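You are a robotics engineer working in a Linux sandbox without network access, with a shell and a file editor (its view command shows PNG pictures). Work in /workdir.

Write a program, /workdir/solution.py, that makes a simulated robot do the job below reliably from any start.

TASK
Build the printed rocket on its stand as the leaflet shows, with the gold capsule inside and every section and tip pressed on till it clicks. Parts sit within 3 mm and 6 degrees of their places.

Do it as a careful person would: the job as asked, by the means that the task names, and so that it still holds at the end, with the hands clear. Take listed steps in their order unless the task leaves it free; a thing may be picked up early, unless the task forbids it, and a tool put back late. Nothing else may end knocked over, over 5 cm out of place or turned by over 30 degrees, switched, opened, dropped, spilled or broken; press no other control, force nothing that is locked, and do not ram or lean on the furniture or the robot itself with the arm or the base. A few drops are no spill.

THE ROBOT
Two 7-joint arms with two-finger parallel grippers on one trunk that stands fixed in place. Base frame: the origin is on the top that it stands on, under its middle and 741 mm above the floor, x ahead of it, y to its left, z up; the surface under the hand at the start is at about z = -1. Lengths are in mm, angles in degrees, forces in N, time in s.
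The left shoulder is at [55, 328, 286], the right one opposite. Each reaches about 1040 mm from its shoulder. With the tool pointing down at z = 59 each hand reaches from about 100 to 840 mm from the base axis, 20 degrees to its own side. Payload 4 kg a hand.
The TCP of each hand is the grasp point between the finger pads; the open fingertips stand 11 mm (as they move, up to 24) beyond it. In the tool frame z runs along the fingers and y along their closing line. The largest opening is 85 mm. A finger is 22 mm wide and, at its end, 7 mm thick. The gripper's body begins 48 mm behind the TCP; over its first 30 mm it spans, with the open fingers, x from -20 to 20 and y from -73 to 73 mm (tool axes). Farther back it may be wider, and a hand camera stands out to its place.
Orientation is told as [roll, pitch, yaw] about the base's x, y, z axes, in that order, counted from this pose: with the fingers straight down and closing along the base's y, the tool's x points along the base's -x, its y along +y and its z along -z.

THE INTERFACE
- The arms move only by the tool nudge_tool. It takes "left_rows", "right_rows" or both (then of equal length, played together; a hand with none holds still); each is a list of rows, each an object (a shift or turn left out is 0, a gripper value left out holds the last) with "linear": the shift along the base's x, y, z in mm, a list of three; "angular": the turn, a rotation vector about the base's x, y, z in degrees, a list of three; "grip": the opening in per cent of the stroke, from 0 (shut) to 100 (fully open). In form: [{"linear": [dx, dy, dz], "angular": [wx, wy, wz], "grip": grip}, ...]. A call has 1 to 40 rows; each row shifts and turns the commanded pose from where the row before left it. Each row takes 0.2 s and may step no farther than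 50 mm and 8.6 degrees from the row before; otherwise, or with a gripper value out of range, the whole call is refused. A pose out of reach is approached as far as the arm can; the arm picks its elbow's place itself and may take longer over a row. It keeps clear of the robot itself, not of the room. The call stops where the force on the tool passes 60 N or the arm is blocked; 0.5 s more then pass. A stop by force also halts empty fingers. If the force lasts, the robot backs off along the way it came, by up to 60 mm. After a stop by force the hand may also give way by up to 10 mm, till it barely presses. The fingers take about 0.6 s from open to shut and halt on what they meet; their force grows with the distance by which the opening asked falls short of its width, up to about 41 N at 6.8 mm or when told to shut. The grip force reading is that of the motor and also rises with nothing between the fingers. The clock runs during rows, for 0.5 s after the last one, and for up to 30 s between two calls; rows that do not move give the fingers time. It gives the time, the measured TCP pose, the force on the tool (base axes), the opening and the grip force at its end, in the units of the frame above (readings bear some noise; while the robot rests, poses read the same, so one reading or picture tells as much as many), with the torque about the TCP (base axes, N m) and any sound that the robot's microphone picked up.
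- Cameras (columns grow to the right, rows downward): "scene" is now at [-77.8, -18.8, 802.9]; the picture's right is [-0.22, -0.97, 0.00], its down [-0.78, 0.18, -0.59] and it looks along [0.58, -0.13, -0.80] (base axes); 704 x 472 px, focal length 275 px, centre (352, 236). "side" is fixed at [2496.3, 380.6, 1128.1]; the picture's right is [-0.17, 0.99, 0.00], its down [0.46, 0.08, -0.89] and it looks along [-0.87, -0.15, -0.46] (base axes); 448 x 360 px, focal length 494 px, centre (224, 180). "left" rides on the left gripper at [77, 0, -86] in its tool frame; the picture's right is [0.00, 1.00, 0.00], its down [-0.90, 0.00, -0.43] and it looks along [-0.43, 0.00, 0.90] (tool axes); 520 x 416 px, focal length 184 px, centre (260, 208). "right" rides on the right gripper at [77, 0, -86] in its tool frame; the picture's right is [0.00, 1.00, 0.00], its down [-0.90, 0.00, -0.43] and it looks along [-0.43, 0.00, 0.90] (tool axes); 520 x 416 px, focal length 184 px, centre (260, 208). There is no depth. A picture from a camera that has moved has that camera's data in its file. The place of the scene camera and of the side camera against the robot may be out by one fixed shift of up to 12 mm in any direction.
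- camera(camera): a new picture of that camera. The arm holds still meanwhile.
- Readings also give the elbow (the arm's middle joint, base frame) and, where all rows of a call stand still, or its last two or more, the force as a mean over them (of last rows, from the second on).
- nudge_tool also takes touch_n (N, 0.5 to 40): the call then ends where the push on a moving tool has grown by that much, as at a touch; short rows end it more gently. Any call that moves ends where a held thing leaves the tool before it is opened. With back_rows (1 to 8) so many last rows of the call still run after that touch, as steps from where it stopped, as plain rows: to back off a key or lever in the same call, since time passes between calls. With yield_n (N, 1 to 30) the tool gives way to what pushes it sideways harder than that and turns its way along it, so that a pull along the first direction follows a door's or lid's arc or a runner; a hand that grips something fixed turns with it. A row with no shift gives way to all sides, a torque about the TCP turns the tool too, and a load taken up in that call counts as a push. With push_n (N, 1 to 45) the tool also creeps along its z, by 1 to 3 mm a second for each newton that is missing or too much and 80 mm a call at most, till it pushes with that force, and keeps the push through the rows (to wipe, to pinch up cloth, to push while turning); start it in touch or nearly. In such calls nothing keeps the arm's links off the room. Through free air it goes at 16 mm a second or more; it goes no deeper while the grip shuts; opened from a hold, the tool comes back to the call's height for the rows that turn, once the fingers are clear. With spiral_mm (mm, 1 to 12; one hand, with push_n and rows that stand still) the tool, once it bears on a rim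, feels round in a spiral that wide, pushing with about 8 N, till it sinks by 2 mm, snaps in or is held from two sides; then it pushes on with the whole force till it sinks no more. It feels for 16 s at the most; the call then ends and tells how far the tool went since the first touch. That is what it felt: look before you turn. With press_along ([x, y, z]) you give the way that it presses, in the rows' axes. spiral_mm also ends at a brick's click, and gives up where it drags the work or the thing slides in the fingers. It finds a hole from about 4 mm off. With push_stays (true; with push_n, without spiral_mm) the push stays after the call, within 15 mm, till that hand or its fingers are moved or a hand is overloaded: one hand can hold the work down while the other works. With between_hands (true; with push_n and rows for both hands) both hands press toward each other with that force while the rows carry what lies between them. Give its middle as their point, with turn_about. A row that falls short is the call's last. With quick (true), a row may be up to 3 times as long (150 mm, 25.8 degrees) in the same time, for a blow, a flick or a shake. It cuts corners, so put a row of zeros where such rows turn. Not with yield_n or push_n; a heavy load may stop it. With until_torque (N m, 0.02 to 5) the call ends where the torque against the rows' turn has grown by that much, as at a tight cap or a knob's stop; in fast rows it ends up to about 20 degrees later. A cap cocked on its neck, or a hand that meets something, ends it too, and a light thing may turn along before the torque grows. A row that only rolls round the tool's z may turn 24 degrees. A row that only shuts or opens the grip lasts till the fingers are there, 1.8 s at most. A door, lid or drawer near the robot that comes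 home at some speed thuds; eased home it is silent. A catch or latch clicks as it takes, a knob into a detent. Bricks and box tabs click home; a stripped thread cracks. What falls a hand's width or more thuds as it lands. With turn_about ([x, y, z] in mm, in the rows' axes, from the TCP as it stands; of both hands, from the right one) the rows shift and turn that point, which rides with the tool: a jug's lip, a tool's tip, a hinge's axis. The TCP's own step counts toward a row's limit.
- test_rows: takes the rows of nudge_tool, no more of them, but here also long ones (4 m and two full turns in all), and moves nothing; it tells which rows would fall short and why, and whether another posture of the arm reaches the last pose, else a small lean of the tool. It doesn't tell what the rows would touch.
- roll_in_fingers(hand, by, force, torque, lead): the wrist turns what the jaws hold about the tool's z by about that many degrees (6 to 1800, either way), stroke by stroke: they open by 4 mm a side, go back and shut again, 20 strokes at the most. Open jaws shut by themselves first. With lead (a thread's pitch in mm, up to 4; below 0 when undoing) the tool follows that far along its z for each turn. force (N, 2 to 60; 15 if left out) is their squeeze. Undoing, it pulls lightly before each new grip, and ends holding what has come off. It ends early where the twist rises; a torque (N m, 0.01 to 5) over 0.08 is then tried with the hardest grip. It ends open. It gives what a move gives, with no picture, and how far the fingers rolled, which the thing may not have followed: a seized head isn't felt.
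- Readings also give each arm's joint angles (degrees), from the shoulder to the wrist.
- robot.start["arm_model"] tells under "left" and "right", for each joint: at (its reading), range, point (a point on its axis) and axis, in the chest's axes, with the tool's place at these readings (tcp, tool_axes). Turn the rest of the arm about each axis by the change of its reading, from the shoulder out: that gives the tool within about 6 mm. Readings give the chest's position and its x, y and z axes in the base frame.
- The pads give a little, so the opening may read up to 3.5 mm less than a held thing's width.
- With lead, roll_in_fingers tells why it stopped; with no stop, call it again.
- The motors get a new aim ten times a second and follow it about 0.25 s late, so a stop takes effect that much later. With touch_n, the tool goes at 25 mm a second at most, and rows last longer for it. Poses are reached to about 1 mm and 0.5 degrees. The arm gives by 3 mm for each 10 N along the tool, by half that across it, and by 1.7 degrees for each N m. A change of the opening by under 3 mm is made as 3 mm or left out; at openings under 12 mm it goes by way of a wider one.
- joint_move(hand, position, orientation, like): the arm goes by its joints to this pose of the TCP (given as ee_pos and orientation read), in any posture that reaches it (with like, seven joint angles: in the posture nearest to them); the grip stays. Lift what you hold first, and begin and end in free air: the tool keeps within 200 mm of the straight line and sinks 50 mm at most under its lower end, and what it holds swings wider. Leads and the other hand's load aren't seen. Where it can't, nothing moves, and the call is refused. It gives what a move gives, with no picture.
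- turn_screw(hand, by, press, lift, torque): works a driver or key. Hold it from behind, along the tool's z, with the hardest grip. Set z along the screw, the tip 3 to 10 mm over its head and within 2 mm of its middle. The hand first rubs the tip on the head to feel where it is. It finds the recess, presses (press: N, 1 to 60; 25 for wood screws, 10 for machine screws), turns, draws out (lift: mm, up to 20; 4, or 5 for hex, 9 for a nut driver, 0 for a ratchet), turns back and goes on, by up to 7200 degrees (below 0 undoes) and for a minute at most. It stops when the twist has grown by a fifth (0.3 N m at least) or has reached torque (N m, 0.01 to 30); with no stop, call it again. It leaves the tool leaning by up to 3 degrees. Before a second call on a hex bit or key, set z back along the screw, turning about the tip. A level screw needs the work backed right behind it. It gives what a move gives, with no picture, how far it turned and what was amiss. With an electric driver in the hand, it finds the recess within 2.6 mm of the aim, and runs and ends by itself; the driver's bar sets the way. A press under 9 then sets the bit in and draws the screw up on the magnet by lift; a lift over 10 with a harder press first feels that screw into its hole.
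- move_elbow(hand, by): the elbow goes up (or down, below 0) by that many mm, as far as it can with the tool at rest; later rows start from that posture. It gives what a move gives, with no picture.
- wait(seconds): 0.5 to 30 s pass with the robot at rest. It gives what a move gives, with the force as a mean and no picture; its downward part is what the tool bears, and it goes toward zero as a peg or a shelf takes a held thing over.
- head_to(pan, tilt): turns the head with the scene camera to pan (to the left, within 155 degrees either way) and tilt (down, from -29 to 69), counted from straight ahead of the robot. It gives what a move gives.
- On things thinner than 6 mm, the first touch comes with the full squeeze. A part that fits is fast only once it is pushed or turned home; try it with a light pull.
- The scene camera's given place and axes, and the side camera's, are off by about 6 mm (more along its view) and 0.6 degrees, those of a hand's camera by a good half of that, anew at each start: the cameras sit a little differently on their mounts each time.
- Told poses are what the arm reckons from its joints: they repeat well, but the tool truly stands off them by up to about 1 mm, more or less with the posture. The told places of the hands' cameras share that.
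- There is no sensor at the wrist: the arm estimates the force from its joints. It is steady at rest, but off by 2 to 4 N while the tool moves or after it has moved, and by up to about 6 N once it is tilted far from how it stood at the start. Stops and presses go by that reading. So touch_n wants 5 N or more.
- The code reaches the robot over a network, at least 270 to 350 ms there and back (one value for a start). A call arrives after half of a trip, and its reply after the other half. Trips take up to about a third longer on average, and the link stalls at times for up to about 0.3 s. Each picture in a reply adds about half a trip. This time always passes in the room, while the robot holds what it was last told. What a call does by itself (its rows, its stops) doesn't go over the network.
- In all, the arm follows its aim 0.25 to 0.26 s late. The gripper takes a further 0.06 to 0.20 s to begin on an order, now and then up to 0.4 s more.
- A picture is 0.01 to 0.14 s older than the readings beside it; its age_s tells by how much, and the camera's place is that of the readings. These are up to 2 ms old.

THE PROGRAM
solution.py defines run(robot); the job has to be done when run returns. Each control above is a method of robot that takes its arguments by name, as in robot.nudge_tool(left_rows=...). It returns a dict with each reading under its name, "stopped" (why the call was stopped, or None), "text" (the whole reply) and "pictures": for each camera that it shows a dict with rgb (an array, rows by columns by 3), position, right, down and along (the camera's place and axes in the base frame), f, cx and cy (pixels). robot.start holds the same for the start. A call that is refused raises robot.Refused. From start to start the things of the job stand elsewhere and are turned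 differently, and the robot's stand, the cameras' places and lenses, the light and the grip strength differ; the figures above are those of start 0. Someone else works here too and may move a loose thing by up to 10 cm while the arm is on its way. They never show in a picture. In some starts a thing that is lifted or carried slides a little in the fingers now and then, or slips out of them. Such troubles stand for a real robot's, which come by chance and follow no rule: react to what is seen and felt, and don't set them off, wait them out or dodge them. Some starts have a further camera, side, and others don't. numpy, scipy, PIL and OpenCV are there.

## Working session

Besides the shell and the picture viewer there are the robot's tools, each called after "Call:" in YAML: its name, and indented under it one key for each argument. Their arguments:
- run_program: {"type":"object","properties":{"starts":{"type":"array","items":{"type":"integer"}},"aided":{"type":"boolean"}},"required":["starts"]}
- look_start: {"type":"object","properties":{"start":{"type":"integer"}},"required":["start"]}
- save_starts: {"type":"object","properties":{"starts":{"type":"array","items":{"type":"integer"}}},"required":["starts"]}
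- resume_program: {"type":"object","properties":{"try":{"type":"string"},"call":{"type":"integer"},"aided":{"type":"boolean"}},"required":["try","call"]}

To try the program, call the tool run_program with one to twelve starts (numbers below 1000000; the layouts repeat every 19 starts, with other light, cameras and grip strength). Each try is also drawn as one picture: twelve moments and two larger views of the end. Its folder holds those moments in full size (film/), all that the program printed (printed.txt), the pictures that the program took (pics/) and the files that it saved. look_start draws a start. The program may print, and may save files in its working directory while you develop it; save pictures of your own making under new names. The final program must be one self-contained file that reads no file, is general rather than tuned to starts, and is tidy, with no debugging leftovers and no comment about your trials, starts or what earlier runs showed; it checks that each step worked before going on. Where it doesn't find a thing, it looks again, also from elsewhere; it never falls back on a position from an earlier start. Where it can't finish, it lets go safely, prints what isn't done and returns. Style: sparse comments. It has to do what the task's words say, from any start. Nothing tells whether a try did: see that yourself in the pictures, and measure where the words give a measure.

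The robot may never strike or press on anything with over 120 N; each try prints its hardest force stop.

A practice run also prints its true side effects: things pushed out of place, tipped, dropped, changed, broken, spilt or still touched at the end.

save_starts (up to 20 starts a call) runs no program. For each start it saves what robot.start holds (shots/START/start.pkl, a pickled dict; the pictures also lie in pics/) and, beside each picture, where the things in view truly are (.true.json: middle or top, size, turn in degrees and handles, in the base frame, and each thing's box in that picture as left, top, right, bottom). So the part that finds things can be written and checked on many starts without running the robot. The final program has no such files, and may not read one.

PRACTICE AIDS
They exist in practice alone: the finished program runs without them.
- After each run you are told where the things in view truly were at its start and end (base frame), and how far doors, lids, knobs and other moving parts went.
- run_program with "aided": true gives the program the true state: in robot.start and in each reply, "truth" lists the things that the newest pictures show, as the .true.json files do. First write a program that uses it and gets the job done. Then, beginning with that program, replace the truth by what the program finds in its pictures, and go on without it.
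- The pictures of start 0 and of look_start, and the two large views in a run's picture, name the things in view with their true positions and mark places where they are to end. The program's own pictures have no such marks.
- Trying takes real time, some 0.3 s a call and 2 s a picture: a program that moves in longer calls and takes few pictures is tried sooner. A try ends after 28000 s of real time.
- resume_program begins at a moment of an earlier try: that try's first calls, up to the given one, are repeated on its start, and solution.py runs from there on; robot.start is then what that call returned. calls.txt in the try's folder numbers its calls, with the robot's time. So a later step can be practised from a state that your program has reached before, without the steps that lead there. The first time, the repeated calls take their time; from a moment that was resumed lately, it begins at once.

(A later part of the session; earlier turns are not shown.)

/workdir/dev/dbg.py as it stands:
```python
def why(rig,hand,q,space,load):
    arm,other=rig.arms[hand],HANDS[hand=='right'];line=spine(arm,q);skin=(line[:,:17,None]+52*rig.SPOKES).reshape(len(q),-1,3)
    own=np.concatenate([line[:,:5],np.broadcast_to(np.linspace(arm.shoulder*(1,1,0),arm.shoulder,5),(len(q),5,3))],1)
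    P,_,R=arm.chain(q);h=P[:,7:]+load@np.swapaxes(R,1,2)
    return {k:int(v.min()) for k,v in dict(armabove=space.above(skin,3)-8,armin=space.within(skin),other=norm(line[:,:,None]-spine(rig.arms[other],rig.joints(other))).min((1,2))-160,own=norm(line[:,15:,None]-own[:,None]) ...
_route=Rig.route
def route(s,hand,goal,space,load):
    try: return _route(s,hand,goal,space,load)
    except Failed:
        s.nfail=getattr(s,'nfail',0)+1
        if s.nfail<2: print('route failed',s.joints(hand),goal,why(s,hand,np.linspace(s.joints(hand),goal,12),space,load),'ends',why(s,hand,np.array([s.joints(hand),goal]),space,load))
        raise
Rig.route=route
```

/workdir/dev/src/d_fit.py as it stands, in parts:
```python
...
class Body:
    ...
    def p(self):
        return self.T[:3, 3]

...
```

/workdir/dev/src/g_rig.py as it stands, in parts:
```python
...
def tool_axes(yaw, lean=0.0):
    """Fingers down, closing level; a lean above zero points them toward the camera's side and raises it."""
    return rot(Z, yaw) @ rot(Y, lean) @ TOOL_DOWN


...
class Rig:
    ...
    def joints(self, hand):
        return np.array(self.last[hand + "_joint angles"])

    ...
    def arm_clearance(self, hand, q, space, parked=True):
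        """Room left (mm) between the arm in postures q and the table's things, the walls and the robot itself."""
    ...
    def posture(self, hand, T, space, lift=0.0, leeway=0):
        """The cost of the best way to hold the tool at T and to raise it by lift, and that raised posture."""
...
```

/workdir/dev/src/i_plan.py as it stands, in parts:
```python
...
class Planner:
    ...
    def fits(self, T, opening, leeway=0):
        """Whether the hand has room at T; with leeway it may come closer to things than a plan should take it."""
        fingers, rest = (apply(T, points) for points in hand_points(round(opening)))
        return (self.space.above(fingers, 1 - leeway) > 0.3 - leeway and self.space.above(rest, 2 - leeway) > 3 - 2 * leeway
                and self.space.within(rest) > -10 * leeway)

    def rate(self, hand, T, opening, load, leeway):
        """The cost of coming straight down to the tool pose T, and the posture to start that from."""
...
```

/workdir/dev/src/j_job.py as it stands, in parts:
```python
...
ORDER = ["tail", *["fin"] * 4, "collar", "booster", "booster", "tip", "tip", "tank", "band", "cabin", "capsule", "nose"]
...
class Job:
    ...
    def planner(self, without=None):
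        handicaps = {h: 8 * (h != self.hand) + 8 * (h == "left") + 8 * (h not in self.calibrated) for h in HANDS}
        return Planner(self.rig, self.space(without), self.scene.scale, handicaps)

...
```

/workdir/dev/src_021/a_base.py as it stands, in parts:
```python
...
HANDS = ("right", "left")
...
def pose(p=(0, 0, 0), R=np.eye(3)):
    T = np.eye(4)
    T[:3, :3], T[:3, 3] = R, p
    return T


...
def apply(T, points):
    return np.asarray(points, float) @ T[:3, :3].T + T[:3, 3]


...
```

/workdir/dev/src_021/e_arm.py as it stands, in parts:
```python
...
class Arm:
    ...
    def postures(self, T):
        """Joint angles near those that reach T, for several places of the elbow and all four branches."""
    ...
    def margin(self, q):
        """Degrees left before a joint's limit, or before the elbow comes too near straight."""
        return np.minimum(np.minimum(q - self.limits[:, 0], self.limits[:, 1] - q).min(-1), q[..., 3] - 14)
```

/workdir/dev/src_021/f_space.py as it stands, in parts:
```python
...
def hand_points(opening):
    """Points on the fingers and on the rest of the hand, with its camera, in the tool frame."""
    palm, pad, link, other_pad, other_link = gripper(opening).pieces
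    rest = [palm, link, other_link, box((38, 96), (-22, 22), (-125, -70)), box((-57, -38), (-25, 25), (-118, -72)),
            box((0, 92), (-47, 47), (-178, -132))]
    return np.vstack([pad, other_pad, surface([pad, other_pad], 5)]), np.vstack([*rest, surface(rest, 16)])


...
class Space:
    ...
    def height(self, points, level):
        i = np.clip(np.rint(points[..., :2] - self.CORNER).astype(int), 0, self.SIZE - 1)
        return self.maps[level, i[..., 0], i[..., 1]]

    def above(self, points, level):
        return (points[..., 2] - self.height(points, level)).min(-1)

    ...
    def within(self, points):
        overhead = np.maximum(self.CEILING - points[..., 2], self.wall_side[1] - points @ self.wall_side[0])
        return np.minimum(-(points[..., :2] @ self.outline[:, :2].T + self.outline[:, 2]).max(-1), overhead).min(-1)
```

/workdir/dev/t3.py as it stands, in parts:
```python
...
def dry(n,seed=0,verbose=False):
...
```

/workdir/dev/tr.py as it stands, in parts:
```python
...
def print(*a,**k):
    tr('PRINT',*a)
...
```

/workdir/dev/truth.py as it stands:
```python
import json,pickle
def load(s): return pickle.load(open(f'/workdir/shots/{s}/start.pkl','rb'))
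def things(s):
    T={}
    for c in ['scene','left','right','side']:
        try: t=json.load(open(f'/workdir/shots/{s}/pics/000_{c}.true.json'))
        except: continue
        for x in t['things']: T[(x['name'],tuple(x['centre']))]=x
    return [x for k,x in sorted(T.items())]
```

View /workdir/dev/a.png

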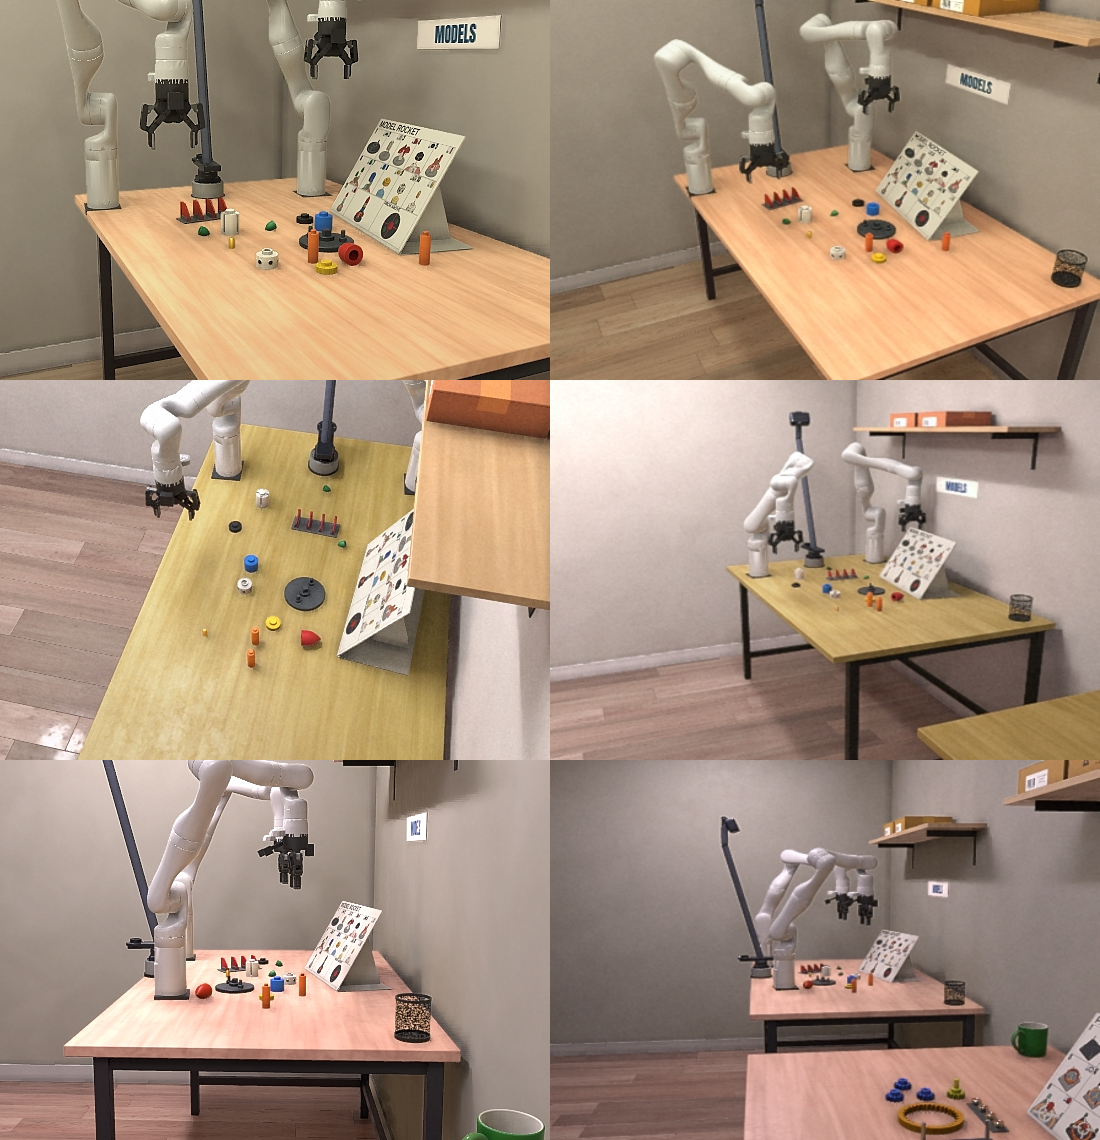

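```bash
cd /workdir/dev; export OMP_NUM_THREADS=1; cat > e8.py <<'E'
__name__='x';exec(open('t3.py').read())
ORDER[:]=[]
J,R=dry(4);S=J.scene;rig=J.rig
print(rig.arms['left'].limits.T,rig.arms['left'].lengths,rig.joints('left'),rig.joints('right'))
b=[b for b in S.loose if b.kind=='booster' and b.p[1]>200][0];P=J.planner(b);print(b.p)
for hand in HANDS:
  for lean in (0,7.5,15,22.5,30,45,60,-15,-30):
    row=[]
    for yaw in range(0,360,30):
        T=pose(b.p+72*Z,tool_axes(yaw,lean));q=rig.arms[hand].postures(T)
        row.append('%s%s'%('f' if P.fits(T,35) else '-','  .' if not len(q) else '%3.0f'%P.rate(hand,T,35,np.zeros((0,3)),0)[0]))
    print(hand,lean,' '.join(row))
E
python3 e8.py; for n in 0 1 2 3 4 5 6 7 8 9 10 11 12 13 14 15 16 17 18; do python3 -c "
from truth import load
s=load($n);print($n,s['left_joint angles'],s['left_ee_pos'],s['right_joint angles'][:4])"; done
```

```text
4  0 clock 41 cpu 2
[[-175. -126. -175.    2. -175. -117. -175.]
 [ 175.  126.  175.  145.  175.  117.  175.]] [420.8 314.4 309.5] [ -76.6  -30.1  -38.9  116.5  -18.4   87.9 -137.6] [  62.6   47.2   -0.    85.6   57.7   42.5 -105.3]
[808. 295.  -1.]
right 0 f  . -  . -  . -  . f  . f  . f  . -  . -  . -  . -  . -  .
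right 7.5 f  . f  . -  . -  . -  . -  . f  . -  . -  . f  . -  . -  .
right 15 f  . f  . -  . -  . -  . -  . -  . -  . -  . f  . -  . -  .
right 22.5 f  . f  . -  . -  . -  . -  . -  . -  . -  . f  . f  . f  .
right 30 f  . f  . -  . -  . -  . -  . -  . -  . -  . f  . f  . f  .
right 45 f  . f  . f  . -  . -  . -  . -  . -  . -  . f  . f  . f  .
right 60 -  . -  . -  . -  . -  . -  . -  . -inf -inf f  . f  . f  .
right -15 -  . -  . -  . f  . f  . f  . f  . f  . -  . -  . -  . -  .
right -30 -  . -  . -  . f  . f  . -  . -  . -  . -  . -  . -  . -  .
left 0 f  . -  . -  . -  . f  . f  . f  . -  . -  . -  . -  . -  .
left 7.5 f  . f  . -  . -  . -inf -inf finf -inf -  . f  . -  . -  .
left 15 f  . f  . -  . -  . -inf -inf -inf -inf -inf f  . -  . -  .
left 22.5 f  . f  . -  . -  . -inf -inf -inf -inf -inf f  . f  . f  .
left 30 f  . f  . -  . -  . -inf -inf -inf -inf -inf f  . f  . f  .
left 45 f  . f  . f  . -  . -inf -inf -inf -inf -inf f  . f  . f  .
left 60 -  . -  . -  . -  . -inf -inf -inf -inf -inf f  . f  . f  .
left -15 -inf -inf -inf f  . f  . f  . f  . f  . -  . -  . -inf -inf
left -30 -inf -inf -inf f  . f  . -  . -  . -  . -  . -  . -inf -inf
0 [-117.7, -27.3, -87.9, 112.1, -28.9, 71.4, -139.9] [373.9, 335.4, 244.4] [-4.3, 33.4, -41.0, 81.8]
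1 [-3.6, 15.6, -35.5, 87.3, 9.2, 80.0, 147.6] [427.0, 171.8, 329.3] [-33.5, 37.5, -75.3, 90.1]
2 [-94.1, -20.5, -77.2, 90.0, -20.0, 94.3, -163.8] [364.0, 257.6, 390.4] [-30.0, 30.6, -66.8, 84.2]
3 [-0.1, -28.6, 0.0, 137.5, 0.0, 68.8, 0.0] [168.3, 328.6, 244.2] [-42.9, 42.4, -88.1, 94.2]
4 [-96.9, -25.3, -73.1, 90.1, -24.3, 97.0, -157.7] [364.0, 257.7, 390.3] [-13.3, 33.1, -49.3, 86.2]
5 [-105.0, -39.0, -76.9, 112.3, -38.5, 80.6, -140.9] [364.0, 257.7, 244.4] [20.4, 26.8, 58.3, 81.9]
6 [-97.2, -25.8, -72.7, 90.1, -24.8, 97.3, -157.1] [364.0, 257.7, 390.2] [-43.0, 40.5, -83.6, 96.9]
7 [23.7, 11.8, -18.1, 87.1, 3.6, 81.7, 138.0] [365.6, 88.2, 343.6] [-34.2, 37.0, -74.1, 92.1]
8 [-94.7, -21.6, -76.2, 90.0, -21.0, 94.9, -162.4] [363.9, 257.7, 390.4] [-29.3, 31.3, -66.2, 85.4]
9 [0.0, -28.6, 0.0, 137.5, 0.0, 68.8, 0.0] [168.5, 328.8, 244.2] [-27.0, 30.8, -64.2, 83.5]
10 [27.4, 40.3, -14.4, 53.4, 9.3, 87.3, 141.1] [543.3, 7.5, 284.6] [34.4, 24.1, 65.6, 102.0]
11 [-117.7, -28.1, -87.2, 112.0, 150.3, -71.9, 40.9] [373.6, 335.2, 244.4] [29.7, 37.1, 65.5, 87.0]
12 [13.4, 34.6, -27.9, 60.7, 15.5, 88.0, 142.5] [536.9, 84.5, 314.7] [-33.9, 37.2, -77.9, 86.8]
13 [14.6, 18.4, 21.8, 83.1, -6.8, 79.9, -172.5] [499.3, 335.7, 319.0] [-56.1, 35.5, -92.8, 93.6]
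14 [30.4, 24.5, -24.0, 84.8, 10.2, 72.9, 124.5] [376.0, -3.6, 269.0] [36.4, 23.6, 65.7, 103.3]
15 [37.1, 28.5, 73.9, 83.8, -27.4, 87.8, -144.2] [489.1, 392.3, 328.5] [31.8, 15.4, -11.8, 89.7]
16 [5.0, 22.4, -36.0, 81.8, 13.1, 80.0, 138.8] [445.8, 114.1, 313.2] [-54.6, 34.7, -91.2, 92.6]
17 [-99.7, -30.1, -69.3, 90.0, -28.0, 99.9, -152.0] [364.1, 257.7, 389.7] [-0.2, 20.9, -35.6, 93.7]
18 [-103.8, -34.7, -80.7, 112.3, -35.1, 76.9, -145.8] [363.5, 257.3, 244.2] [-39.8, 29.6, -75.8, 83.8]
```

```bash
cd /workdir/dev; export OMP_NUM_THREADS=1; cat > e8.py <<'E'
__name__='x';exec(open('t3.py').read())
ORDER[:]=[]
J,R=dry(4);S=J.scene;rig=J.rig
b=[b for b in S.loose if b.kind=='booster' and b.p[1]>200][0];P=J.planner(b);sp=P.space
for lean in (7.5,15,30,45):
    for yaw in (180,210,240):
        T=pose(b.p+72*Z,tool_axes(yaw,lean));f,r=(apply(T,p) for p in hand_points(35));d=r[:,2]-sp.height(r,2)
        q=rig.arms['left'].postures(T)
        print(lean,yaw,sp.above(f,1),d.min(),r[d.argmin()],sp.within(r),rig.posture('left',T,sp,60)[0],q[:1,3], rig.arms['left'].margin(q).reshape(4,-1).max(1) if len(q) else '', rig.arm_clearance('left',q,sp)[:11] if len(q) else '')
print(sp.height(np.array([(700,y,0) for y in range(250,450,10)]),0))
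E
python3 e8.py
```

```text
4  0 clock 41 cpu 2
7.5 180 47.40962532232527 5.398369298673799 [760.5 333.  140.4] 69.6060212656987 inf [27.6] [13.6 13.2  9.4  7.5] [-15.8  -6.    8.7  27.2  36.6  42.2  47.7  45.2  23.2  21.2  19.9]
7.5 210 47.40962532232527 -23.49171070591666 [753.1 336.4 130.9] 69.22604800155818 inf [22.8] [8.8 8.8 8.8 8.8] [10.2 18.5 30.8 36.  40.4 45.1 49.7 45.2 42.6 40.6 39.3]
7.5 240 47.40962532232527 -12.323802525285785 [758.7 326.8 122.7] 69.2260480015583 inf []  
15 180 46.594385351083645 -1.390686742215678 [751.9 333.  133.6] 80.89562204183574 29.40182477417276 [47.6] [33.6 25.3 17.9 17.9] [-72.9 -57.5 -33.7  -3.2  24.6  21.4  24.9  21.8  19.2  17.2  16. ]
15 210 46.594385351083645 -26.060120177168415 [751.2 335.3 128.4] 80.2668961213135 26.530808758121363 [41.8] [27.8 27.8 18.8 14.5] [-33.  -19.4   1.5  28.3  39.3  47.6  55.9  60.6  58.   56.   35.3]
15 240 46.594385351083645 -10.319492124709171 [759.2 327.6 124.7] 80.2668961213135 inf [23.2] [9.2 9.2 9.2 9.2] [33.9 35.9 39.  42.9 47.4 52.1 56.7 61.  64.5 67.2 68.7]
30 180 46.274507933685854 -67.33381554136241 [753.2 363.  126. ] 89.09487655944451 22.991845095702885 [72.4] [58.4 46.4 28.1 28.1] [-136.6 -114.7  -80.7  -36.7    9.1    5.9    2.7   -2.4  -22.4  -24.4  -25.7]
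30 210 46.274507933685854 -35.80915391997013 [756.2 327.3  99.2] 105.20493541366864 15.201226972790812 [63.9] [49.9 49.9 31.7 14.3] [-66.9 -47.9 -18.1  20.5  40.8  53.   60.8  57.8  55.2  51.1  49.9]
30 240 46.274507933685854 -6.805700733835451 [754.6 300.8  89.3] 105.2049354136687 17.635150250808074 [39.2] [25.2 25.2 25.2 25.2] [31.9 35.5 40.3 46.5 53.6 61.3 68.9 76.  79.8 73.4 66. ]
45 180 47.70778028722163 -91.08171892723706 [750.2 358.3 102.2] 88.41869253155323 inf [88.9] [56.1 56.1 34.2 34.2] [-172.1 -146.1 -105.9  -54.   -15.6  -18.8  -21.8  -24.9  -29.6  -48.9  -50.2]
45 210 47.70778028722163 -44.20994226200081 [750.7 324.1  90.8] 117.2507730175318 14.261071345641584 [77.6] [63.6 63.6 40.8 23.1] [-73.6 -51.  -15.9  29.2  44.9  59.   72.9  69.8  67.3  48.   46.7]
45 240 47.70778028722163 -5.257769175448431 [759.3 299.7  71.5] 120.55570902528825 12.08174209020671 [46.5] [32.5 32.5 32.5 30.5] [36.8 40.5 46.  53.1 61.4 70.1 78.8 82.5 76.5 68.9 60.2]
[ -1.   -1.   18.4  37.9  57.3  76.7  96.1 115.6 135.  135.  154.4 173.9 193.3 212.7 232.1 251.6 271.  271.  271.  251.6]
```

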